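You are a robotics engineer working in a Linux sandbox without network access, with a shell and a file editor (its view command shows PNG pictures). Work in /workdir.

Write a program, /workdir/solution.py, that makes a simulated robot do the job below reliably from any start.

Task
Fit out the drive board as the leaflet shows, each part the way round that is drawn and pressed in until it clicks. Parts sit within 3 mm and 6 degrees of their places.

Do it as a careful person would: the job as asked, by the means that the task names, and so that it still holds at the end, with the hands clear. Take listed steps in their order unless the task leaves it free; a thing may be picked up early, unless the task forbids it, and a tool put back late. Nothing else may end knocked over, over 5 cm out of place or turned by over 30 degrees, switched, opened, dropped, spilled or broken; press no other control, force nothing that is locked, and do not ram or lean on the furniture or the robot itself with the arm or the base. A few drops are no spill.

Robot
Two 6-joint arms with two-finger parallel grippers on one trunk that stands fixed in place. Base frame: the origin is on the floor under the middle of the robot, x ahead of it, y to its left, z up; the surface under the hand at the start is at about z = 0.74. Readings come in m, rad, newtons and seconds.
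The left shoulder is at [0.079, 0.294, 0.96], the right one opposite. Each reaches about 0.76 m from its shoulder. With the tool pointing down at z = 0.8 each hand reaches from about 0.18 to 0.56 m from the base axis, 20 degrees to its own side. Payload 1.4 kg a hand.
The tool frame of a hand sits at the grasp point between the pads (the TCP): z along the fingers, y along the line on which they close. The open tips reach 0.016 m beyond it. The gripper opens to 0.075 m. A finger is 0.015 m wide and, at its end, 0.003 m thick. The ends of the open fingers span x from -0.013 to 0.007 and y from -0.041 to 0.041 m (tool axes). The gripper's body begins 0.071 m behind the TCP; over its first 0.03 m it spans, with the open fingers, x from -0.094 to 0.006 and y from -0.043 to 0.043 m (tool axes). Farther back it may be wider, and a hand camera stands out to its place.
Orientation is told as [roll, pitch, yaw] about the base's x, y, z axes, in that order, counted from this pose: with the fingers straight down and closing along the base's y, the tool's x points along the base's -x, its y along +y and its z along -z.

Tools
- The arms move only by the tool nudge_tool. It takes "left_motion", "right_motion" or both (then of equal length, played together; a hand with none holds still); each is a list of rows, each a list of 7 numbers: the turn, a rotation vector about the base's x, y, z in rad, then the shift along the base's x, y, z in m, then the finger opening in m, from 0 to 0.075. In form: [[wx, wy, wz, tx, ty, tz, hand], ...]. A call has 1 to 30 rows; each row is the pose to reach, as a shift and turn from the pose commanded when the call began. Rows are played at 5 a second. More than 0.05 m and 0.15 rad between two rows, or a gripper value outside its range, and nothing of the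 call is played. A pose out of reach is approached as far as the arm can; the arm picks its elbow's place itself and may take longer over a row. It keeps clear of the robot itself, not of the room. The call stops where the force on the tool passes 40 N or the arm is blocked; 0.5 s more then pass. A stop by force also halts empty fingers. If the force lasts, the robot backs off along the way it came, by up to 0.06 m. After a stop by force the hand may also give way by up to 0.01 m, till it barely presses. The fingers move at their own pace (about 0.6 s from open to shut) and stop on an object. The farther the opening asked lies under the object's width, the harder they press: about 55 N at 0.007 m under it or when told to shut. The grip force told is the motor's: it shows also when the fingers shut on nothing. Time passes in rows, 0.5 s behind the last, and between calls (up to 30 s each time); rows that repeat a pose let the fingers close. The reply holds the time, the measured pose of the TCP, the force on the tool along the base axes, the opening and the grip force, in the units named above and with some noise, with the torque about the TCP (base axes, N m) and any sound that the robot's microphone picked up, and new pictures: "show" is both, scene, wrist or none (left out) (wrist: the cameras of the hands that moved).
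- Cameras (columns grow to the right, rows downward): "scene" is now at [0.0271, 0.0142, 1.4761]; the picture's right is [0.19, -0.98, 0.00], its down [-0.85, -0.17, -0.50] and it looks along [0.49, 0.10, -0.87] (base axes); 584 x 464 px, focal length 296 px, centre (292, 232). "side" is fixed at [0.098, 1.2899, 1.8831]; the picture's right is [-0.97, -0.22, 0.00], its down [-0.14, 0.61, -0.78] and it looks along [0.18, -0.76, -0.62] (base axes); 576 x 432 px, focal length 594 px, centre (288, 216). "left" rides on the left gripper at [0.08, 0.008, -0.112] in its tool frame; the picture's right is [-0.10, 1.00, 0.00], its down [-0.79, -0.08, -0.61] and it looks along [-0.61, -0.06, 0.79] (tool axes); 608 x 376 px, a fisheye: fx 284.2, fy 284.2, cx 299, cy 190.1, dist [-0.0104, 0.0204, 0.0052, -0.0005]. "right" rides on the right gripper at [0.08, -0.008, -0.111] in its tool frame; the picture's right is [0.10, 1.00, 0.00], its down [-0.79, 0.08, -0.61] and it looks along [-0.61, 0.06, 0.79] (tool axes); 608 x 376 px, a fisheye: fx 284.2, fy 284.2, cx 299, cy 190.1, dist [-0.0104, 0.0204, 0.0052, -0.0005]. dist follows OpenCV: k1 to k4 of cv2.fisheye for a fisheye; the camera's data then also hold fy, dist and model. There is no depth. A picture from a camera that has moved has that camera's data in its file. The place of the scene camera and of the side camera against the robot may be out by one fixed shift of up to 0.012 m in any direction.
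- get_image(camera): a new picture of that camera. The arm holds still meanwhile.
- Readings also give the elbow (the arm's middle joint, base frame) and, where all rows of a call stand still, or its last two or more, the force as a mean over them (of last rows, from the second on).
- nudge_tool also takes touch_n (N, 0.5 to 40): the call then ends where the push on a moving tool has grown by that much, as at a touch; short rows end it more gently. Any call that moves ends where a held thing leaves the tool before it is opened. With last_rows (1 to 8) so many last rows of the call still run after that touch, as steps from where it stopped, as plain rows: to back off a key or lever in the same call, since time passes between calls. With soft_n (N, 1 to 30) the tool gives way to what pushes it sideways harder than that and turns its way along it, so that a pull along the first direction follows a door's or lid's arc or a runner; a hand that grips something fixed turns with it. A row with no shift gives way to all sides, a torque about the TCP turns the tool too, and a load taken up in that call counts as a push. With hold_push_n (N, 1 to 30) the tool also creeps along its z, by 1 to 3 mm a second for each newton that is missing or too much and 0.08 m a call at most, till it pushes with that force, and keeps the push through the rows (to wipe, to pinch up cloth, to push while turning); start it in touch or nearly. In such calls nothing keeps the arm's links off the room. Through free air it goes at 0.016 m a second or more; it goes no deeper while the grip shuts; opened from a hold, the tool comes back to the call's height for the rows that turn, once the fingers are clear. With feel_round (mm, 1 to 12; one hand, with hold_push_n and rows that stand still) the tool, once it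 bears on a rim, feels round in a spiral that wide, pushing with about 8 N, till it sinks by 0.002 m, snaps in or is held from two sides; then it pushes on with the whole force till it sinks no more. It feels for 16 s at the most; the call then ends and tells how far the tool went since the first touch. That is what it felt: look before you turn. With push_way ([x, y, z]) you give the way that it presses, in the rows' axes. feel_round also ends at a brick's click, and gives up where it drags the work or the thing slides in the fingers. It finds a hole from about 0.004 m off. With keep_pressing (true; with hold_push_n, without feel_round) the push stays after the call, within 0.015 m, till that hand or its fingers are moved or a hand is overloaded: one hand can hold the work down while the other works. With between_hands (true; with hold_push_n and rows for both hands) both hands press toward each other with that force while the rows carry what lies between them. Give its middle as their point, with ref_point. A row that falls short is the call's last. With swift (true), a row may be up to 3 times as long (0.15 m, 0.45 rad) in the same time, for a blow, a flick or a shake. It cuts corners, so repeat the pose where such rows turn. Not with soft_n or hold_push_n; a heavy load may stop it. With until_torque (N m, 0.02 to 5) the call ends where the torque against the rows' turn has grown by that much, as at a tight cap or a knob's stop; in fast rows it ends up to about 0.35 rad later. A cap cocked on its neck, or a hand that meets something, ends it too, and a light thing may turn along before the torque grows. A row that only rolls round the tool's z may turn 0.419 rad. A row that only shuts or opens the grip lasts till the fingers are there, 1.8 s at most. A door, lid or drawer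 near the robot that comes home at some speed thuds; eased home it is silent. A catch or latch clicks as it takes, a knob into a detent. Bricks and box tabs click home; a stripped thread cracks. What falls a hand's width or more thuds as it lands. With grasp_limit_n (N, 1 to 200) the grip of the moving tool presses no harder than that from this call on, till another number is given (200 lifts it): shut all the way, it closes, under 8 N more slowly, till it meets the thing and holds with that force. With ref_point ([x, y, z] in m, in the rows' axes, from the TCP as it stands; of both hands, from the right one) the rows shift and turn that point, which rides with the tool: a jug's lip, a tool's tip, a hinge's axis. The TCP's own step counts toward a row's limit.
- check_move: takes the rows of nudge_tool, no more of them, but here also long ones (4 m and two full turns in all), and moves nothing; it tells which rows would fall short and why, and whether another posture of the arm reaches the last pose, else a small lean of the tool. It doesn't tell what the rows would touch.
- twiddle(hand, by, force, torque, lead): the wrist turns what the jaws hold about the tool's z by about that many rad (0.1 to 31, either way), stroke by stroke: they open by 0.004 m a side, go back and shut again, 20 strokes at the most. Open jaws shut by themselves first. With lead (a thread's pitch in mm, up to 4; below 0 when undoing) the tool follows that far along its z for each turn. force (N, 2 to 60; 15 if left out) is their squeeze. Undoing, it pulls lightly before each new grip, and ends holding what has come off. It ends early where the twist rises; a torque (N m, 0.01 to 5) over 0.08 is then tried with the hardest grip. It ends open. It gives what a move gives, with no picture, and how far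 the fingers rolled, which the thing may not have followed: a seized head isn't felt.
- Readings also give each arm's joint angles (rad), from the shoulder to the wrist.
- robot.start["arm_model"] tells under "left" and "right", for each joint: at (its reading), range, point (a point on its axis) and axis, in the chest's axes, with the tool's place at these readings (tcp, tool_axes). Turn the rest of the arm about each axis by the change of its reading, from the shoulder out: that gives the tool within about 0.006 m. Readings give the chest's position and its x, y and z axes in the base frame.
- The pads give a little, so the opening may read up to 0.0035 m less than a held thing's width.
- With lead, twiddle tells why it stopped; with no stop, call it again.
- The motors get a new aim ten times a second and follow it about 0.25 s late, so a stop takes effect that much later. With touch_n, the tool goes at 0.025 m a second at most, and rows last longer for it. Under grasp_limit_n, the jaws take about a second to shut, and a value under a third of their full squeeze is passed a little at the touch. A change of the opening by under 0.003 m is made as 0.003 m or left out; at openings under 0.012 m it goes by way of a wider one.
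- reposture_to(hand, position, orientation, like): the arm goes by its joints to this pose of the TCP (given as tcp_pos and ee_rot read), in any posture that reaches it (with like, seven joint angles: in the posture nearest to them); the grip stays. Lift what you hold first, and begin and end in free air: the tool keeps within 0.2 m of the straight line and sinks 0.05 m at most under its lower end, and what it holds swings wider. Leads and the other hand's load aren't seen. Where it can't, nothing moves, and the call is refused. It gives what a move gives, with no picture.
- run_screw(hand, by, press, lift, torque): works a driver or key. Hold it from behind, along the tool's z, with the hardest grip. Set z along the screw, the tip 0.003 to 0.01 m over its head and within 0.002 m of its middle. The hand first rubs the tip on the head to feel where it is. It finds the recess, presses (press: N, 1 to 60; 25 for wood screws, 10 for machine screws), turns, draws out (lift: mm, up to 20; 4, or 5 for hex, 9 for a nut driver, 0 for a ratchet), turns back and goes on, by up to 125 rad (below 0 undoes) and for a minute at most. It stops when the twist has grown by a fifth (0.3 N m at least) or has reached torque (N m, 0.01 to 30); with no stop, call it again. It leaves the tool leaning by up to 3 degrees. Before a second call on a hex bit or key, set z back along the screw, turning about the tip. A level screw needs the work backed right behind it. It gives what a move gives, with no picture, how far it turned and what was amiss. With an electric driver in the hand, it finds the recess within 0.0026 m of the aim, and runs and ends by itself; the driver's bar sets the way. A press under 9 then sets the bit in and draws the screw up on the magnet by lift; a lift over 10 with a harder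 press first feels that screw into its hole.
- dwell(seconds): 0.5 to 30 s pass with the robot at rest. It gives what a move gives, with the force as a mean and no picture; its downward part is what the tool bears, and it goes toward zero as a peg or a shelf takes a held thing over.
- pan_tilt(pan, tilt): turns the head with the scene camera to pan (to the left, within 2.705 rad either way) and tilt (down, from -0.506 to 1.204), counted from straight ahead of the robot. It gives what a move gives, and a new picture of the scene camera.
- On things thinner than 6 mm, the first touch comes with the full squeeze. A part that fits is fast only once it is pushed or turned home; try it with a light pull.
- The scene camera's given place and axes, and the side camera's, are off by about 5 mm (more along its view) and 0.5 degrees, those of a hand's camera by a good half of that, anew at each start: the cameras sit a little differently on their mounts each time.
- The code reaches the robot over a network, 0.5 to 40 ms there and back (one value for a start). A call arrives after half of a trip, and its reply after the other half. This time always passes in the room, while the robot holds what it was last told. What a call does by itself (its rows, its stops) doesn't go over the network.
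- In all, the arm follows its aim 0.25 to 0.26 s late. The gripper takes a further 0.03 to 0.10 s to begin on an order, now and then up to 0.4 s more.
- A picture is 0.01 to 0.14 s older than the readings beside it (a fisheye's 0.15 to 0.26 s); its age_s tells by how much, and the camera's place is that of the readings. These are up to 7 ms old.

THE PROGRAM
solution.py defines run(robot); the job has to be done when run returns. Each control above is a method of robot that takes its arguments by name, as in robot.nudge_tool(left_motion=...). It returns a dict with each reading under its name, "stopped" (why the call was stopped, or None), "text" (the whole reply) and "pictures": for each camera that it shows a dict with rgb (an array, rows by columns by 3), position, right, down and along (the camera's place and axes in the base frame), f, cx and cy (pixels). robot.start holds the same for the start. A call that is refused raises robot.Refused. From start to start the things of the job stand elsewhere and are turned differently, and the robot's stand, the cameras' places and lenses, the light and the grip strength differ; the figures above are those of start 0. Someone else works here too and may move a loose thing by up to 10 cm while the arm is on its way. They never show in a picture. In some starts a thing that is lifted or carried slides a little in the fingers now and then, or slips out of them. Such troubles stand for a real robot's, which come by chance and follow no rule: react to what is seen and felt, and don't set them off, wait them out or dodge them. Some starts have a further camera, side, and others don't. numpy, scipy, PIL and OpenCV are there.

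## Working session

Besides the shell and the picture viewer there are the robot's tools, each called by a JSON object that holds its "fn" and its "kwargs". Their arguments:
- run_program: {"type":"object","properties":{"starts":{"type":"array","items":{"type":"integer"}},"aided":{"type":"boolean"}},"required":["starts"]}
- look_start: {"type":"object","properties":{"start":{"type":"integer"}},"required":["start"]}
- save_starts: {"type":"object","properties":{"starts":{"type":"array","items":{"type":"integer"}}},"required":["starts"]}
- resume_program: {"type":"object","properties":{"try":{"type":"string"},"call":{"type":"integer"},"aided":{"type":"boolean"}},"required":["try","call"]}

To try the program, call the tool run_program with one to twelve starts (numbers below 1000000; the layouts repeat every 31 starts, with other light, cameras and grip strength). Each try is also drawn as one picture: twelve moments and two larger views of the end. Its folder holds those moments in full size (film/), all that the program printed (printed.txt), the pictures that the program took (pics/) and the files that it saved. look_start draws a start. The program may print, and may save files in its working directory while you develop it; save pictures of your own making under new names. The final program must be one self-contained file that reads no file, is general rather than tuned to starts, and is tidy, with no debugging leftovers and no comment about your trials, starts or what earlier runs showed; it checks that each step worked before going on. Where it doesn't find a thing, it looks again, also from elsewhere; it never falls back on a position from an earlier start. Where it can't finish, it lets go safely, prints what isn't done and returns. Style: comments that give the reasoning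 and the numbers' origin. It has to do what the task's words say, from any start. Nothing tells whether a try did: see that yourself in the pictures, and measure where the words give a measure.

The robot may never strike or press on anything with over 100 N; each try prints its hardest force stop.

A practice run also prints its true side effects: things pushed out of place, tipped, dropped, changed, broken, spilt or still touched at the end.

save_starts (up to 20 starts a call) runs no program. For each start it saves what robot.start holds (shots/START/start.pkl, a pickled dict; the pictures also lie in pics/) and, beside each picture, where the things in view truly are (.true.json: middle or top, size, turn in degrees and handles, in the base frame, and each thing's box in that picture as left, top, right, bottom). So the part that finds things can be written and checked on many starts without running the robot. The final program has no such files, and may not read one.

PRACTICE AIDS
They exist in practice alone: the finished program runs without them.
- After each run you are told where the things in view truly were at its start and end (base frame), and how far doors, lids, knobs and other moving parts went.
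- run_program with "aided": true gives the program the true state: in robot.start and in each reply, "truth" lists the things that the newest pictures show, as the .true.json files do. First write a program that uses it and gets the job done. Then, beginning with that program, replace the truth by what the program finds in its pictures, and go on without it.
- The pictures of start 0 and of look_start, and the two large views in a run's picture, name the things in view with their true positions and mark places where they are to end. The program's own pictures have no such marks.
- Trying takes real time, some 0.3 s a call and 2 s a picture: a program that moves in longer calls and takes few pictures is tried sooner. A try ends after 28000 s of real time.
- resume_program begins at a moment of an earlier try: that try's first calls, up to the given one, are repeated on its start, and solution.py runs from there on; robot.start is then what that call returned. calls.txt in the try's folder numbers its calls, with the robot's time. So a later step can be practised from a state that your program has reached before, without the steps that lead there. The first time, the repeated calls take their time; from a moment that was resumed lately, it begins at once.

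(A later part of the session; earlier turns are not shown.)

```bash
cd /workdir; cat src/f_plan.py
```

```text
# ---------------------------------------------------------------- room for the hand


def surface_points(solids, spacing):
    """Points about that far apart (mm) on the edges and faces of convex solids."""
    points = []
    for s in solids:
        for a, b, c in s.points[ConvexHull(s.points).simplices]:
            n = int(max(np.linalg.norm(b - a), np.linalg.norm(c - a)) / (0.3 * spacing * MM)) + 1
            u, v = np.array([(i, j) for i in range(n + 1) for j in range(n + 1 - i)]).T[..., None] / n
            points.append(a + u * (b - a) + v * (c - a))
    points = np.vstack([s.points for s in solids] + points)
    corners = sum(len(s.points) for s in solids)
    spread = np.unique(np.round(points / (spacing * MM)), axis=0, return_index=True)[1]
    return points[np.union1d(np.arange(corners), spread)]


# The hand's outline as the other hand's camera shows it from the side, and as the robot's description gives it.
TIP_RINGS = [(16, 3, 7, -7), (4.5, 5, 7, -13), (-14, 8.5, 7, -33.5)]
ROOT_RINGS = [(-14, 8.5, 7, -33.5), (-32.5, 16, 7, -53.5), (-39.5, 19, 7, -63.5)], [(-40, 19, 7, -64), (-46, 23, 7, -94), (-62, 24, 7, -94)]
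FINGERS = {side: Shape([s for rings in (TIP_RINGS, *ROOT_RINGS) for s in finger_solids(side, rings)], 100) for side in (1, -1)}
PALM = Shape([box((-94, 7), 86, (-101, -62), "finger"), box((-72, -16), 56, (-190, -101), "finger"),
              box((-16, 70), 10, (-130, -118), "finger"), box((67, 95), 40, (-126, -98), "finger")], 100)
TIP, ROOT = surface_points(FINGERS[1].solids[:2], 6), surface_points(FINGERS[1].solids[2:], 16)
BODY = surface_points(PALM.solids, 18)


def whole_hand(T, opening):
    return [(FINGERS[side], T @ pose(p=EY * side * opening / 2)) for side in (1, -1)] + [(PALM, T)]


@functools.lru_cache(64)
def hand_points(opening):
    """Points on the finger tips, and on the rest of the hand, in the tool's frame."""
    def pair(points):
        points = points + EY * opening / 2
        return np.vstack([points, points * [1, -1, 1]])
    return pair(TIP), np.vstack([pair(ROOT), BODY])


class Relief:
    """The height of everything on the bench, on a 1 mm grid. What is above it can be reached from straight above."""

    CORNER, SIZE = np.array([-0.1, -0.9]), (1200, 1800)

    def __init__(self, scene, ground=BENCH):
        self.heights, self.grown = np.full(self.SIZE, BENCH, np.float32), {}
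        solids = [carry(T, s.points) for shape, T in scene for s in shape.solids]
        for points in sorted(solids, key=lambda p: p[:, 2].max()):
            outline = cv2.convexHull(np.int32(np.round((points[:, 1::-1] - self.CORNER[::-1]) / MM)))
            cv2.fillConvexPoly(self.heights, outline, float(points[:, 2].max()))
        np.maximum(self.heights, ground, out=self.heights)

    def room(self, points, margin):
        """How high the lowest of the points (last but one axis) is over anything within the margin (mm) beside it."""
        cell = max(margin // 6, 1)
        if margin not in self.grown:
            coarse = cv2.dilate(self.heights, np.ones((cell, cell)), anchor=(0, 0))[::cell, ::cell]
            disc = cv2.getStructuringElement(cv2.MORPH_ELLIPSE, (2 * (margin // cell) + 1,) * 2)
            self.grown[margin] = cv2.dilate(coarse, disc)
        i, j = (np.clip(((points[..., k] - self.CORNER[k]) / MM + 0.5).astype(int), 0, self.SIZE[k] - 1) for k in (0, 1))
        return (points[..., 2] - self.grown[margin][i // cell, j // cell]).min(-1, initial=1)

    def free_spots(self, region, count):
        """Places on the bare bench within a region (rows of its corners) that are farthest from anything else."""
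        inside = np.zeros(self.SIZE, np.uint8)
        cv2.fillConvexPoly(inside, np.int32((region[:, 1::-1] - self.CORNER[::-1]) / MM), 1)
        room = cv2.distanceTransform(np.uint8(self.heights < BENCH + MM), cv2.DIST_L2, 5) * inside
        spots = []
        while len(spots) < count and room.max() > 30:
            i, j = np.unravel_index(room.argmax(), room.shape)
            spots.append(np.r_[self.CORNER + np.array([i, j]) * MM, BENCH])
            cv2.circle(room, (int(j), int(i)), 70, 0, -1)
        return spots


def arm_points(side, q):
    """Middles of balls, 50 mm in radius, that cover the forearm and the wrist's motors."""
    frames = link_frames(side, q)
    forearm = [frames[2, :3, 3] + f * (frames[3, :3, 3] - frames[2, :3, 3]) for f in (0.4, 0.6, 0.8, 1)]
    return np.array(forearm + [frames[4, :3, 3], carry(frames[4], (0.04, 0, 0))])


# ---------------------------------------------------------------- ways to hold a part


def box_clearance(solid, places, points):
    """For each place, how far some points about it stay from a box."""
    low, high = solid.points.min(0), solid.points.max(0)
    apart = np.abs(np.float32(places - (low + high) / 2).T[..., None] + np.float32(points).T[:, None])
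    return (apart - np.float32(high - low)[:, None, None] / 2).max(0).min(1)


def finger_section(z):
    """A finger's thickness and the x of its back (mm) at a height z (mm) of the tool's frame."""
    rings = np.array(TIP_RINGS + ROOT_RINGS[0][1:] + ROOT_RINGS[1])[::-1]
    return np.interp(z, rings[:, 0], rings[:, 1]), np.interp(z, rings[:, 0], rings[:, 3])


def hand_clearance(points, opening):
    """Roughly how far (m) the nearest of some points (last but one axis, in the tool's frame) is from the hand."""
    x, y, z = np.moveaxis(points / MM, -1, 0)
    thick, back = finger_section(z)
    out = np.abs(y) - opening / 2 / MM
    finger = np.maximum.reduce([x - 7, 0.75 * (back - x), -out, out - thick, z - 16])
    body = np.maximum.reduce([x - 7, -94 - x, np.abs(y) - 43, z + 62])
    camera = np.maximum.reduce([x - 95, -x, np.abs(y) - 25, z + 98])
    return np.minimum.reduce([finger, body, camera]).min(-1) * MM


class Holds:
    """The ways to hold one kind of part: tool poses in the part's frame, with the width and a cost for each.

    The jaws close on two faces of a block, and the tool may lean any way about that axis. For each lean the pads are
    laid as far over the faces as the bench, in each resting pose, the socket, or room for a second hand allow.
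    """

    def __init__(self, kind):
        depth = max(seat.depth for seat in SEATS if seat.kind is kind)
        floors = np.array([T[2] for T, _ in kind.rests])
        found = []
        for (block, axis, plugging), sign, lean in itertools.product(kind.grips, (1, -1), np.arange(-180, 180, 6) * DEG):
            low, high = block.points.min(0), block.points.max(0)
            closing, face = np.eye(3)[axis], np.delete(np.eye(3), axis, 0)
            way = np.array([np.sin(lean), -np.cos(lean)]) @ face
            R = np.c_[np.cross(sign * closing, way), sign * closing, way]
            middle, width, size = (low + high) / 2, (high - low)[axis], face @ (high - low)

            def grid(reach, step):
                spans = [np.arange(-(r // step), r // step + 0.5) * step for r in reach]
                return middle + np.stack(np.meshgrid(*spans), -1).reshape(-1, 2) @ face

            places, samples = grid(size / 2 + 8 * MM, 1.5 * MM) - 9 * MM * way, grid(size / 2 - 0.3 * MM, 2.3 * MM)
            x, _, z = np.moveaxis(np.float32(samples @ R / MM) - np.float32(places @ R / MM)[:, None], -1, 0)
            covered = (z < 16) & (z > -6) & (x < 7) & (x > np.minimum(-7 - 0.52 * (16 - z), 1.1 * z - 18))
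            area = covered.sum(1) * 2.3 ** 2
            places, covered, area = places[area > 30], covered[area > 30], area[area > 30]
            pads = covered @ samples / covered.sum(1)[:, None]
            # A push goes straight through pads that lie over the block's middle; beside it, it would turn the part.
            cost = 60 / np.minimum(area, 200) + 0.04 * np.abs((pads - middle) @ face[0]) / MM + (plugging is None)
            tips, rest = (points @ R.T for points in hand_points(width + 2 * MM))
            for solid in kind.shape.solids:
                if np.abs(solid.points[:, axis] - middle[axis]).max() > width / 2 + 0.1 * MM:
                    cost += np.array([np.inf, 0.5, 0])[np.digitize(box_clearance(solid, places, tips), (1.5 * MM, 4 * MM))]
            room = np.minimum((tips @ floors[:, :3].T).min(0), (rest @ floors[:, :3].T).min(0) - 3 * MM)
            room = places @ floors[:, :3].T + floors[:, 3] + room
            lowest = places[:, 2] + tips[:, 2].min()
            wishes = [[column] for column in room.T]
            if plugging is not None:
                wishes += [[column, lowest - depth - MM] for column in room.T] + [[lowest - depth - MM]]
                wishes += [[column, low[2] + 9 * MM - pads[:, 2]] for column in room.T] + [[lowest - high[2] + 15 * MM]]
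            chosen = set()
            for wish, need in itertools.product(wishes, (1.5 * MM, 4.5 * MM)):
                fitting = np.where(np.min(wish, 0) > need, cost, np.inf)
                if len(fitting) and fitting.min() < np.inf:
                    chosen.add(fitting.argmin())
            # A leaning hand bends under the push and sees the socket at a flat angle.
            seating = np.inf if plugging is None or way[2] > -0.62 else plugging + 8 * (1 + way[2])
            found += [(pose(R, places[k]), width, cost[k], seating, room[k] > MM) for k in chosen]
        self.T, self.width, self.cost, self.seating, self.clears_bench = (np.array(column) for column in zip(*found))
        self.takers = np.flatnonzero((self.seating < 1.7) & (self.cost < 0.8))

    def passing_costs(self, giver, width, need=2 * MM):
        """The cost of taking the part with each of the takers' holds, while another hand holds it like this.

        The robot doesn't let its hands come together if they point much the same way.
        """
        relative = inverse(giver) @ self.T[self.takers]
        clearance = np.where(relative[:, 2, 2] < np.cos(75 * DEG), np.inf, -1)
        for taken in np.unique(self.width[self.takers]):
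            which = np.flatnonzero(self.width[self.takers] == taken)
            for own, other in ((width, taken + PASSING_PLAY), (width, taken), (width + PASSING_PLAY, taken)):
                for points in hand_points(other)[:1 + (other > taken)]:
                    which = which[clearance[which] > need]
                    clearance[which] = np.minimum(clearance[which], hand_clearance(carry_all(relative[which], points), own))
        return np.where(clearance > need, PASSING + 2 * np.exp(-np.abs(clearance) / (2.5 * MM)), np.inf)

    def passing(self):
        costs = np.full((len(self.T), len(self.takers)), np.inf)
        for k in np.flatnonzero(self.clears_bench.any(1) & (self.seating > 1.7) & (self.cost < 1)):
            costs[k] = self.passing_costs(self.T[k], self.width[k])
        return costs


@functools.cache
def holds_of(kind):
    """All fuses have one shape."""
    return holds_of(BLUE) if kind in (GREEN, YELLOW) else Holds(kind)


# ---------------------------------------------------------------- choosing arm, hold and regrasps

HOVER = 0.04  # the hand comes straight down, and goes straight up, over this height
STANDOFF = pose(p=-0.07 * EZ)  # from here a hand comes up to the other one, and to here it draws back
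PASSING_PLAY = 0.011  # by this much the jaws stand open while a part goes from hand to hand
# The cost of setting a part down once, and of passing it to the other hand, against 1 for a tight or stretched grasp.
REGRASP, PASSING = 2.5, 1.8


def pose_costs(arm, relief, tools, widths):
    """The cost of each tool pose: 0 at ease, more near a joint's stop or other things, infinite where it can't be."""
    ease = np.minimum(arm.ease(tools), arm.ease(pose(p=0.6 * HOVER * EZ) @ tools))
    cost = np.where(ease > 0.02, 1.5 * np.exp(-np.maximum(ease, 0) / 0.1), np.inf)
    widths = np.broadcast_to(widths, len(tools))
    for width in np.unique(widths):
        for play, tip_margin, margin, height, price in ((7, 2, 6, 3.5 * MM, np.inf), (14, 4, 14, 8 * MM, 0.7)):
            which = np.flatnonzero((widths == width) & (cost < np.inf))
            tips, rest = (carry_all(tools[which], points) for points in hand_points(width + play * MM))
            cost[which[(relief.room(tips, tip_margin) < MM) | (relief.room(rest, margin) < height)]] += price
    return cost


class Pick:
    """A way to take a part: the hold's number, the tool's pose in the part's frame and the width that the jaws span."""

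    def __init__(self, cost, arm, number, hold, span):
        self.cost, self.arm, self.number, self.hold, self.span = cost, arm, number, hold, span


class Plan:
    """The cheapest ways to bring a part to its seat: straight, through the other hand, or by way of the bench.

    A part that lies on its side is taken from above and passed to the other hand, which takes it by its head.
    Costs are tables by arm and hold.
    """

    def __init__(self, arms, seat, board, relief, spots, dislike):
        self.arms, self.seat, self.kind, self.relief, self.holds = arms, seat, seat.kind, relief, holds_of(seat.kind)
        self.goals = [board @ seat.T, board @ seat.T @ HALF_TURN][:1 + seat.kind.either_way]
        self.spots, self.dislike, self.cost = spots, dislike, self.holds.cost + dislike
        seating = [self.seat_costs(arm, self.holds.T, self.holds.width).min(0) for arm in arms]
        self.seated = np.array(seating) + self.holds.seating + self.cost

    def seat_costs(self, arm, holds, widths):
        return np.array([pose_costs(arm, self.relief, goal @ holds, widths) for goal in self.goals])

    def passed(self):
        return (self.holds.passing + self.seated[::-1, None, self.holds.takers]).min(2, initial=np.inf) + self.cost

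    def staging(self):
        """Resting poses on free spots, the cost of going on from each, and that of going there with each hold."""
        stages, costs = [np.zeros((0, 4, 4))], [np.zeros((0, *self.cost.shape))]
        for number, (rest, tip) in enumerate(self.kind.rests):
            usable = np.flatnonzero(self.holds.clears_bench[:, number])
            if tip < 20 * DEG or not len(usable) or not self.spots:
                continue
            rest = shifted(rest, -carry(rest, self.kind.middle) * [1, 1, 0])
            lying = np.array([pose(turn(EZ * a), spot) @ rest for spot in self.spots for a in np.arange(0, 360, 30) * DEG])
            tools, widths = (lying[:, None] @ self.holds.T[usable]).reshape(-1, 4, 4), np.tile(self.holds.width[usable], len(lying))
            cost = np.full((len(lying), *self.cost.shape), np.inf)
            for k, arm in enumerate(self.arms):
                cost[:, k, usable] = pose_costs(arm, self.relief, tools, widths).reshape(len(lying), -1) + 0.1 / tip
            stages.append(lying)
            costs.append(cost)
        costs, staged = np.concatenate(costs), np.inf
        for _ in range(3):
            onward = (costs + np.minimum(np.minimum(self.seated, self.passed), staged)).min((1, 2), initial=30) + REGRASP
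            staged = (costs + onward[:, None, None]).min(0, initial=np.inf) + self.cost
        return np.concatenate(stages), onward, staged

    def pick(self, T, aside):
        """The best way to take the part at pose T; with aside, only to put it down again."""
        holds = self.holds
        here = np.array([pose_costs(arm, self.relief, T @ holds.T, holds.width) for arm in self.arms])
        total = here + (np.inf if aside else self.seated)
        if here.min() < np.inf and not aside and total.min() > PASSING + 1:
            total = np.minimum(total, here + self.passed)
        if here.min() < np.inf and total.min() > REGRASP + self.seated.min() + 1.5:
            total = np.minimum(total, here + self.staging[2])
        k, number = np.unravel_index(total.argmin(), total.shape)
        best = Pick(total.min(), self.arms[k], number, holds.T[number], holds.width[number])
        if best.cost > REGRASP + self.seated.min() + 5 and self.kind is not CARD:
            return min([best] + [self.askew(T, a * DEG) for a in (12, -12, 24, -24, 36, -36)], key=lambda pick: pick.cost)
        return best

    def askew(self, T, angle):
        """Where the hand can't get square to a part, it takes it askew, which is good enough to move it on the bench."""
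        tools = turned(T, EZ * angle, carry(T, self.kind.middle)) @ self.holds.T
        points = carry(T, surface_points(self.kind.shape.solids, 5))
        lowest = carry_all(tools, TIP * [1, 0, 1])[..., 2].min(1)
        across = np.abs(np.einsum("hpa,ha->hp", points - tools[:, None, :3, 3], tools[:, :3, 1]))
        spans = np.ceil(np.where(points[:, 2] > lowest[:, None] - MM, across, 0).max(1) / (1.5 * MM)) * 3 * MM
        total = np.array([pose_costs(arm, self.relief, tools, spans) for arm in self.arms]) + self.staging[2]
        total[:, (spans > WIDEST - 0.01) | (np.abs(tools[:, 2, 1]) > 0.2)] = np.inf
        k, number = np.unravel_index(total.argmin(), total.shape)
        return Pick(total.min() + 1.5 + 4 * abs(angle), self.arms[k], number, inverse(T) @ tools[number], spans[number])

    def seat_pose(self, arm):
        """The cost of plugging in the part as the arm truly holds it, and the part's pose when it is home."""
        costs = self.seat_costs(arm, arm.hold[None], arm.width)[:, 0] + self.holds.seating[arm.meant]
        return costs.min() + self.dislike[self.arms.index(arm), arm.meant], self.goals[costs.argmin()]

    def takers(self, arm):
        """Holds with which the other hand could take the part and plug it in, each with its cost, the best first."""
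        costs = self.holds.passing_costs(arm.hold, arm.width) + self.seated[self.arms.index(arm.other), self.holds.takers]
        return [(costs[k], self.holds.takers[k]) for k in np.argsort(costs)[:8] if costs[k] < np.inf]

    def stage_pose(self, arm):
        """The cost of going on by way of the bench, and where to set the part down."""
        stages, onward, _ = self.staging
        # If the part sits so that the fingers would touch down first, it is let go from a little higher.
        for drop in (0, 0.003, 0.007):
            costs = pose_costs(arm, self.relief, pose(p=EZ * (drop + MM)) @ stages @ arm.hold, arm.width) + onward
            if costs.min(initial=np.inf) < 30:
                return costs.min() + drop / 0.005, shifted(stages[costs.argmin()], EZ * drop)
        # With no resting pose for this hold, it is let go just over the bench from an upright hand and topples.
        points = np.vstack([carry(inverse(arm.hold), self.kind.shape.corners), *hand_points(arm.width)])
        axes = attitudes(range(-90, 91, 30), (0,))
        tools = poses(axes[:, None], np.reshape(self.spots, (-1, 3)) + EZ * (points[:, 2].max() + 2.5 * MM))
        costs = pose_costs(arm, self.relief, tools, arm.width) + 3 * REGRASP
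        return (costs.min(), tools[costs.argmin()] @ inverse(arm.hold)) if len(costs) else (np.inf, None)


def meeting_pose(giver, hold, relief):
    """Where to hold a part so that the other hand can take it with that hold: low, at ease, the arms well apart."""
    turns = Rotation.random(4000, random_state=0).as_matrix()
    turns = turns[((turns @ giver.hold[:3, 2])[:, 2] < 0) & ((turns @ hold[:3, 2])[:, 2] < 0)]
    places = np.array(list(itertools.product((0.3, 0.36, 0.42), (-0.07, 0, 0.07), BENCH + np.array([0.11, 0.15, 0.2]))))
    meetings = poses(turns[:, None], places - (turns @ giver.load.kind.middle)[:, None])
    hands = [(giver, giver.hold), (giver.other, hold)]
    cost = 6 * meetings[:, 2, 3] + 3 * meetings[:, 0, 3]
    for arm, H in hands:
        ease = np.minimum(arm.ease(meetings @ H), arm.ease(meetings @ H @ STANDOFF))
        cost += np.where(ease > 0.1, 3 * np.exp(-np.maximum(ease, 0) / 0.25), np.inf) + arm.side * (meetings @ H)[:, 1, 2]
    hand = np.vstack(hand_points(0.045))
    for k in np.argsort(cost)[:300]:
        T = meetings[k]
        if cost[k] < np.inf and all(is_free(relief, arm, T @ H @ back, hand) for arm, H in hands for back in (np.eye(4), STANDOFF)):
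            if cdist(*(arm_points(arm.side, joints_for(arm.side, T @ H)) for arm, H in hands)).min() > 0.195:
                return T
    return None


# ---------------------------------------------------------------- sliding a part that no grasp can reach

# Shut fingers reach 0.06 m farther than a grasp, since they may lean far over with the camera rolled to the side.
STROKING = attitudes(range(-50, 51, 10), (20, 30, 38, 44, 48, 50, 52, 54, 57, 60, 64), (0, 45, -45, 60, -60, 75, -75, 90, -90, 105, -105))
GRASPING = attitudes((-20, 0, 20), range(0, 46, 9))
STROKE_CELL, RUN_UP = 0.008, 6
SHUT_TIPS = np.vstack([surface_points(FINGERS[side].solids[:2], 5) for side in (1, -1)])
SHUT_REST = np.vstack([surface_points(FINGERS[side].solids[2:], 9) for side in (1, -1)] + [BODY])


def lowest_tips(axes):
    """For each attitude, the point of the shut finger tips (in the tool's frame) that touches down first."""
    corners = np.array([(x, y, 16) for x in (7, -7) for y in (3, -3)]) * MM
    weight = np.exp(-(corners @ axes[:, 2].T).T / (0.3 * MM))
    return weight @ corners / weight.sum(1, keepdims=True)


def tips_at(axes, points):
    """Tool poses that put the shut tips on each of the points, in each attitude."""
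    return poses(axes[:, None], points - np.einsum("nab,nb->na", axes, lowest_tips(axes))[:, None])


def stroke_costs(arm, relief, axes, points):
    """The cost of having the tips on each point (columns) in each attitude (rows).

    At a price the elbow may be nearly straight, and the fingers may graze an edge.
    """
    tools = tips_at(axes, points)
    ease = arm.ease(tools) + 0.13
    cost, which = np.full(len(tools), np.inf), np.flatnonzero(ease > 0)
    tips, rest = (carry_all(tools[which], points) for points in (SHUT_TIPS, SHUT_REST))
    bare, ample = (np.minimum(relief.room(tips, margin), relief.room(rest, 2 * margin) - margin * MM) for margin in (0, 3))
    tightness = np.exp(-np.clip(bare, -2 * MM, 1) / (3 * MM)) + 2 * np.exp(-np.maximum(ample, 0) / (4 * MM))
    cost[which] = np.where(bare > -1.5 * MM, 2 * np.exp(-ease[which] / 0.15) + tightness, np.inf)
    return cost.reshape(len(axes), -1)


def ways_out(arms, thing, relief):
    """On a grid about a part: the cost of sliding it from each cell to where it can be grasped, and each cell's toll."""
    centre, top = carry(thing.T, thing.kind.weight_centre), carry(thing.T, thing.kind.shape.corners)[:, 2].max()
    steps = np.arange(-30, 31) * STROKE_CELL
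    cells = np.stack(np.broadcast_arrays(centre[0] + steps[:, None], centre[1] + steps[None], BENCH + MM), -1)
    # The part may rub along the board where it has to, but the way leads through the open where there is room.
    rubbing, narrow = (relief.room(cells[..., None, :], margin) < 0 for margin in (16, 26))
    rubbing[29:32, 29:32] = False
    open_cells = np.nonzero(~rubbing & (cells[..., 0] > 0.25))
    distance, toll = np.full((2, *rubbing.shape), np.inf)
    for arm in arms:
        axes, at = outward(arm.side, centre) @ GRASPING, cells[open_cells] + EZ * max(1.5 * MM, top - BENCH - 0.019)
        tools = tips_at(axes, at)
        tools[:, :2, 3] += 3 * MM * tools[:, :2, 2]
        graspable = pose_costs(arm, relief, tools, round(2 * thing.kind.radius, 3)).reshape(len(axes), -1).min(0) < 1.4
        distance[open_cells] = np.where(graspable, 0, distance[open_cells])
        toll[open_cells] = np.where(np.linalg.norm((at - shoulder(arm.side))[:, :2], axis=1) < 0.745, 1 + narrow[open_cells], toll[open_cells])
    # Where it lies no grasp was found, whatever this rough test says.
    distance[np.hypot(steps[:, None], steps[None]) < 0.025] = np.inf
    for _ in range(90):
        distance = np.minimum(distance, toll + minimum_filter(distance, footprint=[[0, 1, 0], [1, 1, 1], [0, 1, 0]]))
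        distance = np.minimum(distance, 1.41 * toll + minimum_filter(distance, 3))
    return distance, toll


class Stroke:
    """A straight way of the shut finger tips in one attitude, the force (N) they bear down with, and the part's shift."""

    def __init__(self, cost, arm=None, axes=None, way=None, force=0, shift=None):
        self.cost, self.arm, self.axes, self.way, self.force, self.shift = cost, arm, axes, way, force, shift


def contacts(arm, thing, relief, own):
    """Where the tips could move a part, the best first: cost, point, force (N) and the attitudes that suit.

    They draw it along by its top, or push it with no force from above, as low as can be and just past its middle.
    """
    centre, top = carry(thing.T, thing.kind.weight_centre), own.heights.max()
    level, towards = thing.T[:3, np.argsort(np.abs(thing.T[2, :3]))[:2]], outward(arm.side, centre)
    found = [(z / 0.01, np.r_[centre[:2], BENCH + z] + 3 * MM * towards[:, 0], 0) for z in (0.005, 0.011, 0.017) if BENCH + z < top - 0.007]
    for offset in np.array(list(itertools.product((0, -7, 7, -10.5, 10.5), repeat=2))) * MM:
        point = np.r_[(centre + level @ offset)[:2], top]
        if all(own.room(point[None] + level @ step, 0) < 2 * MM for step in 2.5 * MM * np.vstack([np.eye(2), -np.eye(2)])):
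            found.append((np.linalg.norm(offset) / 0.007 + (top - BENCH) / 0.008, point, 5))
    rated = []
    for price, point, force in found:
        costs = stroke_costs(arm, relief, towards @ STROKING, point[None])[:, 0]
        order = np.argsort(costs)[:40]
        rated.append((price + 2 * costs.min(), price, point, force, towards @ STROKING[order[costs[order] < np.inf]]))
    return [contact for cost, *contact in sorted(rated, key=lambda contact: contact[0]) if cost < np.inf]


def plan_stroke(arms, thing, relief):
    """The best stroke for bringing a part toward a place where a hand can grasp it."""
    corners, own = carry(thing.T, thing.kind.shape.corners), Relief([(thing.kind.shape, thing.T)])
    height = corners[:, 2].max() - BENCH
    distance, toll = ways_out(arms, thing, relief)
    best = Stroke(np.inf)
    for arm in arms:
        options = contacts(arm, thing, relief, own)
        for heading in [turn(EZ * angle * DEG)[:, 0] for angle in range(0, 360, 15)]:
            index = tuple(np.round(30 + np.arange(18)[:, None] * heading[:2]).astype(int).T)
            left = distance[index] + 0.4 * np.cumsum(toll[index])
            # Drawn by its top, a part tips over unless its leading edge is about as far ahead as it is tall.
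            draws = [option for option in options if option[2] and ((corners - option[1]) @ heading).max() > 0.8 * height]
            for price, point, force, axes in draws[:3] + [option for option in options if not option[2]]:
                # A pushed part turns off the tips after some 60 mm, and a tall one may roll over under them.
                most = 8 if not force else 5 if height > 0.017 else 17
                ends = [end for end in range(3, most + 1) if left[end] < min(left[0], best.cost - price)]
                if not ends:
                    continue
                way = point + STROKE_CELL * np.arange(0 if force else -RUN_UP, ends[-1] + 1)[:, None] * heading
                costs, firsts = stroke_costs(arm, relief, axes, way), np.zeros(len(axes), int)
                if not force:
                    # The tips come down at the last place before the part that is clear of it.
                    clear = own.room(carry_all(tips_at(axes, way[:RUN_UP]), SHUT_TIPS), 3).reshape(len(axes), -1) > 2 * MM
                    firsts = np.where(clear, np.arange(RUN_UP), 0).max(1)
                    costs[~clear.any(1)] = np.inf
                for k, end in itertools.product(range(len(axes)), ends):
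                    span = slice(firsts[k], firsts[k] + end + 1 + (not force))
                    cost = costs[k, span].max() + costs[k, span].mean() + left[end] + price
                    if cost < best.cost:
                        best = Stroke(cost, arm, axes[k], way[span], force, end * STROKE_CELL * heading)
    return best
```

```bash
cd /workdir; cat src/i_job.py src/j_run.py
```

```text
# ---------------------------------------------------------------- the job

# Where parts may be set down: between the board and the bench's front edge, in the board's frame.
STAGE = np.array([(-0.215, -0.3, 0), (0, -0.3, 0), (0, 0.27, 0), (-0.215, 0.27, 0)])
# Looks of the left hand, mirrored for the right one: the point in the board's frame, then the arguments of from_side.
FIRST_LOOKS = [((-0.16, 0.22), 20, 25, 0.3), ((0.07, 0.17), -15, 25, 0.3), ((-0.13, 0.03), 0, 25, 0.3), ((-0.02, 0.06), -85, 35, 0.27)]
FURTHER_LOOKS = [((0.13, 0.05), -70, 30, 0.24), ((0.1, 0.24), 0, 20, 0.24), ((-0.17, 0.08), -60, 20, 0.24),
                 ((-0.08, 0.27), -30, 20, 0.24), ((0, 0.05), 0, 10, 0.24), ((-0.1, 0.2), -110, 30, 0.24)]
# The steps of force (N) in each attempt. Push fits take 6 to 30 N, but a part that won't go mostly sits on the rim,
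# so only the last attempt uses it all.
CLICK_FORCES = [(15, 21, 25), (15, 21, 25), (15, 21, 26, 30)]
MOST_STROKES = 14


class Job:
    def __init__(self, robot):
        self.robot, self.bench = robot, Bench()
        self.arms = [Arm(robot, name) for name in SIDES]
        self.arms[0].other, self.arms[1].other = self.arms[::-1]
        self.dislikes = {}  # for each kind, what its holds cost extra after they failed, by arm and hold
        self.tried = None  # the kind, arm and hold that are being tried
        self.strokes = 0

    # ------------------------------------------------------------ looking

    def park(self, arm):
        if gap(arm.T, parking(arm.side))[0] > 0.04:
            travel(arm, parking(arm.side), self.bench.relief())

    def face(self, arm, point, wish):
        """Turn a hand's camera on a patch of the bench."""
        patch = point + 0.025 * np.array([(x, y, 0.2) for x in (-1, 0, 1) for y in (-1, 0, 1)])
        relief = self.bench.relief()
        travel(arm, viewpoint(arm, patch, wish, relief, self.bench.scene(), [arm.other.T]), relief, WIDEST)

    def on_bench(self, arm, x, y):
        return carry(self.bench.board, (x, arm.side * y, -BOARD_HEIGHT))

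    def survey(self):
        """Find the board with the head's camera, and all else with the hands' cameras, which learn their errors on it."""
        bench = self.bench
        for arm in self.arms:
            self.park(arm)
        overview = View(self.robot.pan_tilt(pan=0.0, tilt=1.0)["pictures"]["scene"])
        bench.find_board(overview)
        bench.find_leaflets(overview)
        for arm in self.arms:
            views = []
            for place, heading, slope, distance in FIRST_LOOKS:
                self.face(arm, self.on_bench(arm, *place), from_side(arm.side * heading, slope, distance))
                views.append(arm.picture())
                bench.balance(views[-1])
            self.park(arm)
            arm.fit_mount(views)
            for k in (2, 3, 1, 0):
                arm.local = np.zeros(6)
                arm.place(views[k])
                bench.balance(views[k])
                if not arm.errors.sights:
                    bench.aim_at_board(views[k])
                bench.locate_camera(arm, views[k], reaches=(10, 6, 3, 2))
                gain = bench.balance(views[k])
                arm.gain = gain if arm.gain is None else arm.gain
            arm.local = np.zeros(6)
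            bench.views += views
        bench.review()

    def look(self, arm):
        """A picture from a hand. The board in it tells where the hand truly is."""
        view, other = arm.picture(), arm.other
        view.hand += [(shape, inverse(view.T) @ T) for shape, T in whole_hand(other.T, other.opening)]
        bare = list(view.hand)
        view.hand += [(a.load.kind.shape, inverse(view.T) @ a.load_pose) for a in self.arms if a.load]
        self.bench.balance(view)
        view.placed = self.bench.locate_camera(arm, view, reaches=(8, 4, 2)) is not None
        view.hand = bare
        return view

    def seek(self, kinds):
        """Look round the places of things that have moved, then all over the bench, till those kinds are complete."""
        bench, looks = self.bench, []
        for thing in [t for t in bench.things if not t.sure]:
            arm = min(self.arms, key=lambda a: np.linalg.norm(shoulder(a.side) - thing.middle))
            looks += [(arm, np.r_[thing.middle[:2], BENCH], arm.side * heading, 20, 0.26) for heading in (0, -70)]
        first = len(looks)
        for group in (FURTHER_LOOKS[:1], FURTHER_LOOKS[1:]):
            looks += [(arm, self.on_bench(arm, *place), arm.side * heading, *more) for arm in self.arms for place, heading, *more in group]
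        for count, (arm, point, *side) in enumerate(looks, 1):
            self.park(arm.other)
            self.face(arm, point, from_side(*side))
            bench.views.append(self.look(arm))
            if count >= first:
                bench.review()
                if not any(map(bench.lacks, kinds)):
                    return
        raise Trouble("not in sight: " + ", ".join(kind.name for kind in kinds if bench.lacks(kind)))

    def refit(self, arm, thing):
        """Fit a thing that is at rest in a new picture. Without the board in view, it gives the hand's height."""
        view, others = self.look(arm), self.bench.scene(thing)
        prior = stiffness((0.6, 0.6, 5), (4, 4, 0.8 if view.placed else 3))
        fit = fit_part([view], thing.kind, thing.T, prior, others, (8, 4, 2))
        score = agreement([view], thing.kind, fit.T, others)
        self.bench.views = [view]
        if score < PRESENT:
            thing.sure = False
            raise Trouble(f"the {thing.kind.name} isn't where it was")
        rise = 0 if view.placed else (carry(fit.T, thing.kind.middle) - thing.middle)[2]
        arm.local[5] -= rise
        thing.T = fit.T
        thing.check_way_round([view], others)
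        thing.T = shifted(thing.T, -rise * EZ)
        return score

    def find_load(self, arm, slips=()):
        """Measure how a part sits in the jaws, starting from the known hold and from the likeliest of some slips.

        That takes both hands' cameras: the holding hand's own one judges depth too poorly.
        """
        views = [self.look(arm), self.look(arm.other)]
        kind, others, tool = arm.load.kind, self.bench.scene(), arm.T
        starts = sorted((tool @ slip @ inverse(arm.hold) for slip in slips), key=lambda T: -agreement(views, kind, T, others))
        # Between the pads it slides and turns about the line on which they close, and it rocks a little.
        prior = stiffness((3, 4, 2), (2.5, 0.6, 2.5), tool)
        fits = [fit_part(views, kind, T, prior, others, (6, 3, 2)).T for T in [arm.load_pose] + starts[:4]]
        scores = np.array([agreement(views, kind, T, others) for T in fits])
        scores[0] += 0.03  # a slip has to be clearly better
        if scores.max() > PRESENT:
            arm.hold = inverse(fits[scores.argmax()]) @ tool
        return scores.max()

    # ------------------------------------------------------------ handling

    def take(self, thing, pick, aside):
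        """Come down on a part with two looks on the way, grasp it and lift it."""
        arm, hold, relief = pick.arm, pick.hold, self.bench.relief(thing)
        plays = [play for play in (0.014, 0.01) if relief.room(carry(thing.T @ hold, hand_points(pick.span + play)[0]), 3) > MM]
        self.tried = thing.kind, arm, pick.number
        self.park(arm.other)
        travel(arm, shifted(thing.T @ hold, HOVER * EZ), self.bench.relief(), pick.span + max(plays, default=0.007))
        for height, step in ((0.012, 0.015), (0, 0.008)):
            planned = thing.T
            self.refit(arm, thing)
            distance, angle = gap(planned @ hold, thing.T @ hold)
            if distance > 0.008 or angle > 10 * DEG:
                raise Trouble(f"the {thing.kind.name} lies otherwise than it seemed")
            arm.go(shifted(thing.T @ hold, height * EZ), step, within=0.01 if height else 0.001)
        self.grasp(arm, thing, thing.T, pick.number, pick.span)
        self.bench.take(thing)
        if aside or pick.span != holds_of(thing.kind).width[pick.number]:
            arm.meant = None
        arm.go(shifted(arm.T, 0.036 * EZ), step=0.01)

    def grasp(self, arm, thing, T, number, span):
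        """Shut the jaws on a part at pose T. They centre it and mostly turn it square; the pads give by up to 3.5 mm."""
        holds, opened = holds_of(thing.kind), arm.jaws
        hold, width = holds.T[number], holds.width[number]
        arm.wait(3, jaws=0)
        if not width - 4 * MM < arm.opening < span + 1.5 * MM:
            arm.wait(3, jaws=max(opened, arm.opening + 0.006))
            thing.sure = False
            raise Trouble(f"the {arm.name} hand didn't get the {thing.kind.name} as meant")
        H, square = inverse(T) @ arm.T, arm.opening < width + 1.5 * MM
        if square:
            H = turned(H, np.cross(H[:3, 1], hold[:3, 1]), thing.kind.middle)
        arm.load, arm.width, arm.meant = thing, width if square else round(arm.opening + MM, 3), number
        arm.hold = shifted(H, H[:3, 1] * ((hold - H)[:3, 3] @ H[:3, 1]))

    def let_go(self, arm, T):
        thing, arm.load = arm.load, None
        thing.T = T
        self.bench.things.append(thing)
        arm.wait(3, jaws=arm.opening + 0.008)
        arm.go(shifted(arm.T, HOVER * EZ), step=0.012)
        return thing

    def set_down(self, arm, T):
        self.park(arm.other)
        travel(arm, shifted(T, 0.02 * EZ) @ arm.hold, self.bench.relief())
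        self.look(arm)
        arm.go(T @ arm.hold, step=0.008, within=0.001)
        self.refit(arm, self.let_go(arm, settled(arm.load.kind, arm.load_pose)))

    def hand_over(self, giver, number, meeting):
        """The other hand comes up along its fingers, guided by its own camera, and shuts before this one opens."""
        taker, thing, relief = giver.other, giver.load, self.bench.relief()
        hold, width = holds_of(thing.kind).T[number], holds_of(thing.kind).width[number]
        self.tried = thing.kind, taker, number
        self.park(taker)
        travel(giver, meeting @ giver.hold, relief)
        travel(taker, giver.load_pose @ hold @ STANDOFF, relief, width + PASSING_PLAY)
        self.find_load(giver, SLIPS)
        holds = holds_of(thing.kind)
        if holds.passing_costs(giver.hold, giver.width, -MM)[holds.takers == number] == np.inf:
            raise Trouble(f"the {thing.kind.name} has slid in the {giver.name} hand")
        try:
            for back, within in ((0.028, 0.01), (0, 0.001), (0, 0.001)):
                view = self.look(taker)
                prior = stiffness(1.2, 2 if view.placed else 4)
                seen = fit_part([view], thing.kind, giver.load_pose, prior, self.bench.scene(), (10, 6, 3, 2)).T
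                target = seen @ hold @ pose(p=-back * EZ)
                if gap(taker.T, target)[0] > 1.2 * MM:
                    taker.go(target, step=0.012, within=within)
            self.grasp(taker, thing, seen, number, width)
            giver.load, thing.sure = None, True
            giver.wait(3, jaws=giver.width + PASSING_PLAY)
        finally:
            empty = taker if giver.load else giver
            empty.back_off(-0.07 * empty.T[:3, 2])
        self.park(giver)

    def post_watcher(self, arm, T):
        """Set the idle hand where its camera sees the held part at pose T across the other camera's line of sight."""
        tool, points = T @ arm.hold, carry(T, surface_points(arm.load.kind.shape.solids, 9))
        sight = unit((tool @ arm.mount)[:3, 3] - points.mean(0))

        def wish(offsets):
            ways = unit(offsets)
            return np.linalg.norm(offsets, axis=1) / 0.08 + 4 * (ways @ sight) ** 2 + 3 * np.abs(ways[:, 2] - 0.55)

        relief, scene = self.bench.relief(), self.bench.scene() + whole_hand(tool, arm.opening)
        # The robot keeps its arms apart by their commands, and the command of a press lies well beyond the part.
        rivals = [tool, shifted(tool, HOVER * EZ), arm.bearing(shifted(tool, -0.01 * EZ), inverse(arm.hold)[:3, 3], 25)]
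        try:
            travel(arm.other, viewpoint(arm.other, points, wish, relief, scene, rivals), relief, WIDEST)
        except Trouble:
            return False
        return True

    def line_up(self, arm, goal, watched):
        """Bring the held part to a pose from above, in steps, with a look after each."""
        for count, height in enumerate((0.006, 0, 0, 0)):
            arm.go(shifted(goal, height * EZ) @ arm.hold, step=0.01, within=0.003 if height else 0.0006)
            if watched and count < 2:
                self.find_load(arm)
            else:
                self.look(arm)
            miss = twist_between(arm.load_pose, goal)
            if not height and np.linalg.norm(miss[3:5]) < 0.7 * MM and np.linalg.norm(miss[:3]) < 1.5 * DEG:
                break

    def plug(self, arm, seat, goal):
        """Line the part up over its socket, press it in till it clicks, and check that it stays there."""
        kind, mouth = arm.load.kind, shifted(goal, EZ * seat.depth)
        self.tried = kind, arm, arm.meant
        self.park(arm.other)
        travel(arm, shifted(mouth, 0.025 * EZ) @ arm.hold, self.bench.relief())
        watched = self.post_watcher(arm, mouth)
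        for forces in CLICK_FORCES:
            if watched:
                self.find_load(arm, SLIPS)
            self.line_up(arm, shifted(mouth, 2.5 * MM * EZ), watched)
            arm.clicked = arm.hindered = False
            arm.play(between(arm.aim, shifted(arm.aim, EZ * (goal[2, 3] + 5 * MM - arm.load_pose[2, 3])), 0.004))
            arm.press(goal @ arm.hold, inverse(arm.hold)[:3, 3], forces)
            if arm.clicked:
                thing = self.let_go(arm, goal)
                thing.seat = seat
                self.refit(arm, thing)
                return
            arm.back_off(EZ * (seat.depth + 0.008), 0.008)
            if arm.hindered:
                self.park(arm.other)
                watched = False
        raise Trouble(f"the {kind.name} didn't click in")

    def slide(self, thing, stroke):
        """Come down with the shut finger tips on or behind a part, and move it along the bench."""
        arm, tip, before = stroke.arm, lowest_tips(stroke.axes[None])[0], thing.middle
        self.strokes += 1
        self.park(arm.other)
        travel(arm, tips_at(stroke.axes[None], stroke.way[0] + 0.03 * EZ)[0], self.bench.relief(), 0)
        self.refit(arm, thing)
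        tools = tips_at(stroke.axes[None], stroke.way + (thing.middle - before) * [1, 1, 0])
        arm.go(shifted(tools[0], 5 * MM * EZ), step=0.008, within=0.001)
        aims = [arm.bearing(arm.reading_for(T), tip, stroke.force) for T in tools]
        thing.T, thing.sure, self.bench.views = shifted(thing.T, stroke.shift), False, []
        arm.play(between(arm.aim, aims[0], 0.004) + aims[:1])
        if not arm.reply["stopped"]:
            arm.play(aims[1:] + aims[-1:])
        arm.back_off(0.03 * EZ + 4 * MM * unit((shoulder(arm.side) - arm.T[:3, 3]) * [1, 1, 0]), 0.008)

    # ------------------------------------------------------------ deciding

    def plan(self, thing, relief=None):
        """The plan for a part and the first free seat of its kind."""
        bench, kind = self.bench, thing.kind
        seat = next(seat for seat in SEATS if seat.kind is kind and not bench.is_filled(seat))
        relief = relief or bench.relief(thing)
        dislike = self.dislikes.setdefault(kind, np.zeros((2, len(holds_of(kind).T))))
        return Plan(self.arms, seat, bench.board, relief, relief.free_spots(carry(bench.board, STAGE), 4), dislike)

    def carry_on(self, arm):
        """Plug the held part in, pass it to the other hand or set it down, whichever is the cheapest way on."""
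        plan, cost, goal, takers = self.plan(arm.load), np.inf, None, []
        if arm.meant is not None:
            cost, goal = plan.seat_pose(arm)
            takers = plan.takers(arm) if cost > PASSING + 0.5 else []
        stage_cost, stage = plan.stage_pose(arm) if min([cost] + [c for c, _ in takers]) > REGRASP + 2 else (np.inf, None)
        for taker_cost, number in takers:
            if taker_cost < min(cost, stage_cost):
                meeting = meeting_pose(arm, plan.holds.T[number], plan.relief)
                if meeting is not None:
                    return self.hand_over(arm, number, meeting)
        if min(cost, stage_cost) == np.inf:
            raise Trouble(f"there is no place for the {arm.load.kind.name}")
        if cost <= stage_cost:
            return self.plug(arm, plan.seat, goal)
        return self.set_down(arm, stage)

    def fetch(self, things, aside):
        """Take the handiest of some parts. If none can be taken, make room or slide one nearer."""
        pick, thing = min(((self.plan(t).pick(t.T, aside), t) for t in things), key=lambda pair: pair[0].cost)
        if pick.cost < np.inf:
            self.take(thing, pick, aside)
        elif not any(self.get_at(t, aside) for t in things) and not any(self.get_at(t, True) for t in self.neighbours(thing)):
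            raise Trouble(f"the {thing.kind.name} is out of reach")

    def neighbours(self, thing):
        others = [t for t in self.bench.loose() if t is not thing and t.kind is not CARD]
        apart = {t: np.linalg.norm(t.middle - thing.middle) for t in others}
        return sorted((t for t in others if apart[t] < 0.16), key=apart.get)

    def get_at(self, thing, aside):
        """Make one move toward a part that can't be grasped: clear a neighbour away, or slide it. Tells if there is one."""
        bench = self.bench
        movable = {t: pick for t in self.neighbours(thing) if (pick := self.plan(t).pick(t.T, True)).cost < np.inf}
        if thing.kind is not CARD and self.plan(thing).pick(thing.T, aside).cost < np.inf:
            return False
        hindering = [t for t in movable if self.plan(thing, bench.relief(thing, t)).pick(thing.T, aside).cost < np.inf]
        stroke = Stroke(np.inf)
        if not hindering and thing.kind is not CARD and self.strokes < MOST_STROKES:
            stroke = plan_stroke(self.arms, thing, bench.relief(thing))
            if movable and stroke.cost > 15 and plan_stroke(self.arms, thing, bench.relief(thing, *movable)).cost < stroke.cost - 5:
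                hindering = list(movable)
        if hindering:
            self.take(hindering[0], movable[hindering[0]], True)
        elif stroke.cost < np.inf:
            self.slide(thing, stroke)
        return bool(hindering) or stroke.cost < np.inf

    def will_be_awkward(self, thing):
        """Whether a part beyond the board's middle is much harder to take once the earlier steps are done."""
        bench, place = self.bench, [seat.kind for seat in SEATS].index(thing.kind)
        if place == 0 or carry(inverse(bench.board), thing.middle)[0] < 0:
            return False
        gone = [t for t in bench.loose() if t.kind in [seat.kind for seat in SEATS[:place]]]
        later = bench.relief(thing, *gone, seated=SEATS[:place])
        cost = self.plan(thing, later).pick(thing.T, False).cost
        return cost == np.inf or cost > self.plan(thing).pick(thing.T, False).cost + REGRASP

    def tidy(self):
        """The move that is due before any new part is taken. Tells whether there was one."""
        holder = next((arm for arm in self.arms if arm.load), None)
        unsure = [t.kind for t in self.bench.things if not t.sure]
        if holder:
            self.carry_on(holder)
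        elif unsure:
            self.seek(unsure)
        return bool(holder or unsure)

    def complete_survey(self):
        missing = [kind for kind in WANTED if kind.grips and self.bench.lacks(kind)]
        if missing:
            self.seek(missing)
        return True

    def gather(self):
        """Bring forward what the card and the drivers would shut off behind the board."""
        if self.tidy():
            return False
        awkward = [t for t in self.bench.loose() if self.will_be_awkward(t)]
        if awkward:
            self.fetch(awkward, True)
        return not awkward

    def fill(self, seat):
        if self.tidy():
            return False
        if self.bench.is_filled(seat):
            return True
        things = [t for t in self.bench.loose() if t.kind is seat.kind]
        if things:
            self.fetch(things, False)
        else:
            self.seek([seat.kind])
        return False

    def recover(self):
        """After a trouble: note a part that has fallen, and think less of holds like the one that was tried."""
        for arm in self.arms:
            if arm.load:
                arm.wait(2)
            if arm.has_lost_load:
                thing, arm.load = arm.load, None
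                thing.T, thing.sure = settled(thing.kind, arm.load_pose), False
                self.bench.things.append(thing)
                self.bench.views, self.tried = [], None
        if self.tried:
            (kind, arm, number), self.tried = self.tried, None
            axes = holds_of(kind).T[:, :3, :3]
            self.dislikes[kind][self.arms.index(arm)] += 0.6 * ((axes * axes[number]).sum((1, 2)) > 1 + 2 * np.cos(20 * DEG))

    def persist(self, task, patience):
        """Make a task's moves till it says that it is done, through so many troubles. Tells whether it is."""
        for _ in range(40):
            try:
                self.tried = None
                if task():
                    return True
            except (Trouble, self.robot.Refused) as trouble:
                print("Trying again:", trouble)
                self.recover()
                patience -= 1
                if patience == 0:
                    break
        return False

    def withdraw(self):
        """Set down whatever is still held and take both hands away."""
        holder = next((arm for arm in self.arms if arm.load), None)
        if holder:
            holder.meant = None
            self.carry_on(holder)
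            return False
        self.arms.reverse()
        for arm in self.arms:
            self.park(arm)
        return True

    def work(self):
        self.survey()
        self.persist(self.complete_survey, 1)
        self.persist(self.gather, 4)
        for step in STEPS:
            if not all([self.persist(functools.partial(self.fill, seat), 10) for seat in step]):
                break


def run(robot):
    job = Job(robot)
    try:
        job.work()
    except (Trouble, robot.Refused) as trouble:
        print("Giving up:", trouble)
    job.persist(job.withdraw, 4)
    undone = [f"{seat.kind.name} ({seat.name})" for seat in SEATS if not job.bench.is_filled(seat)]
    print("Not done: " + ", ".join(undone) if undone else "All parts are in and have clicked.")
```

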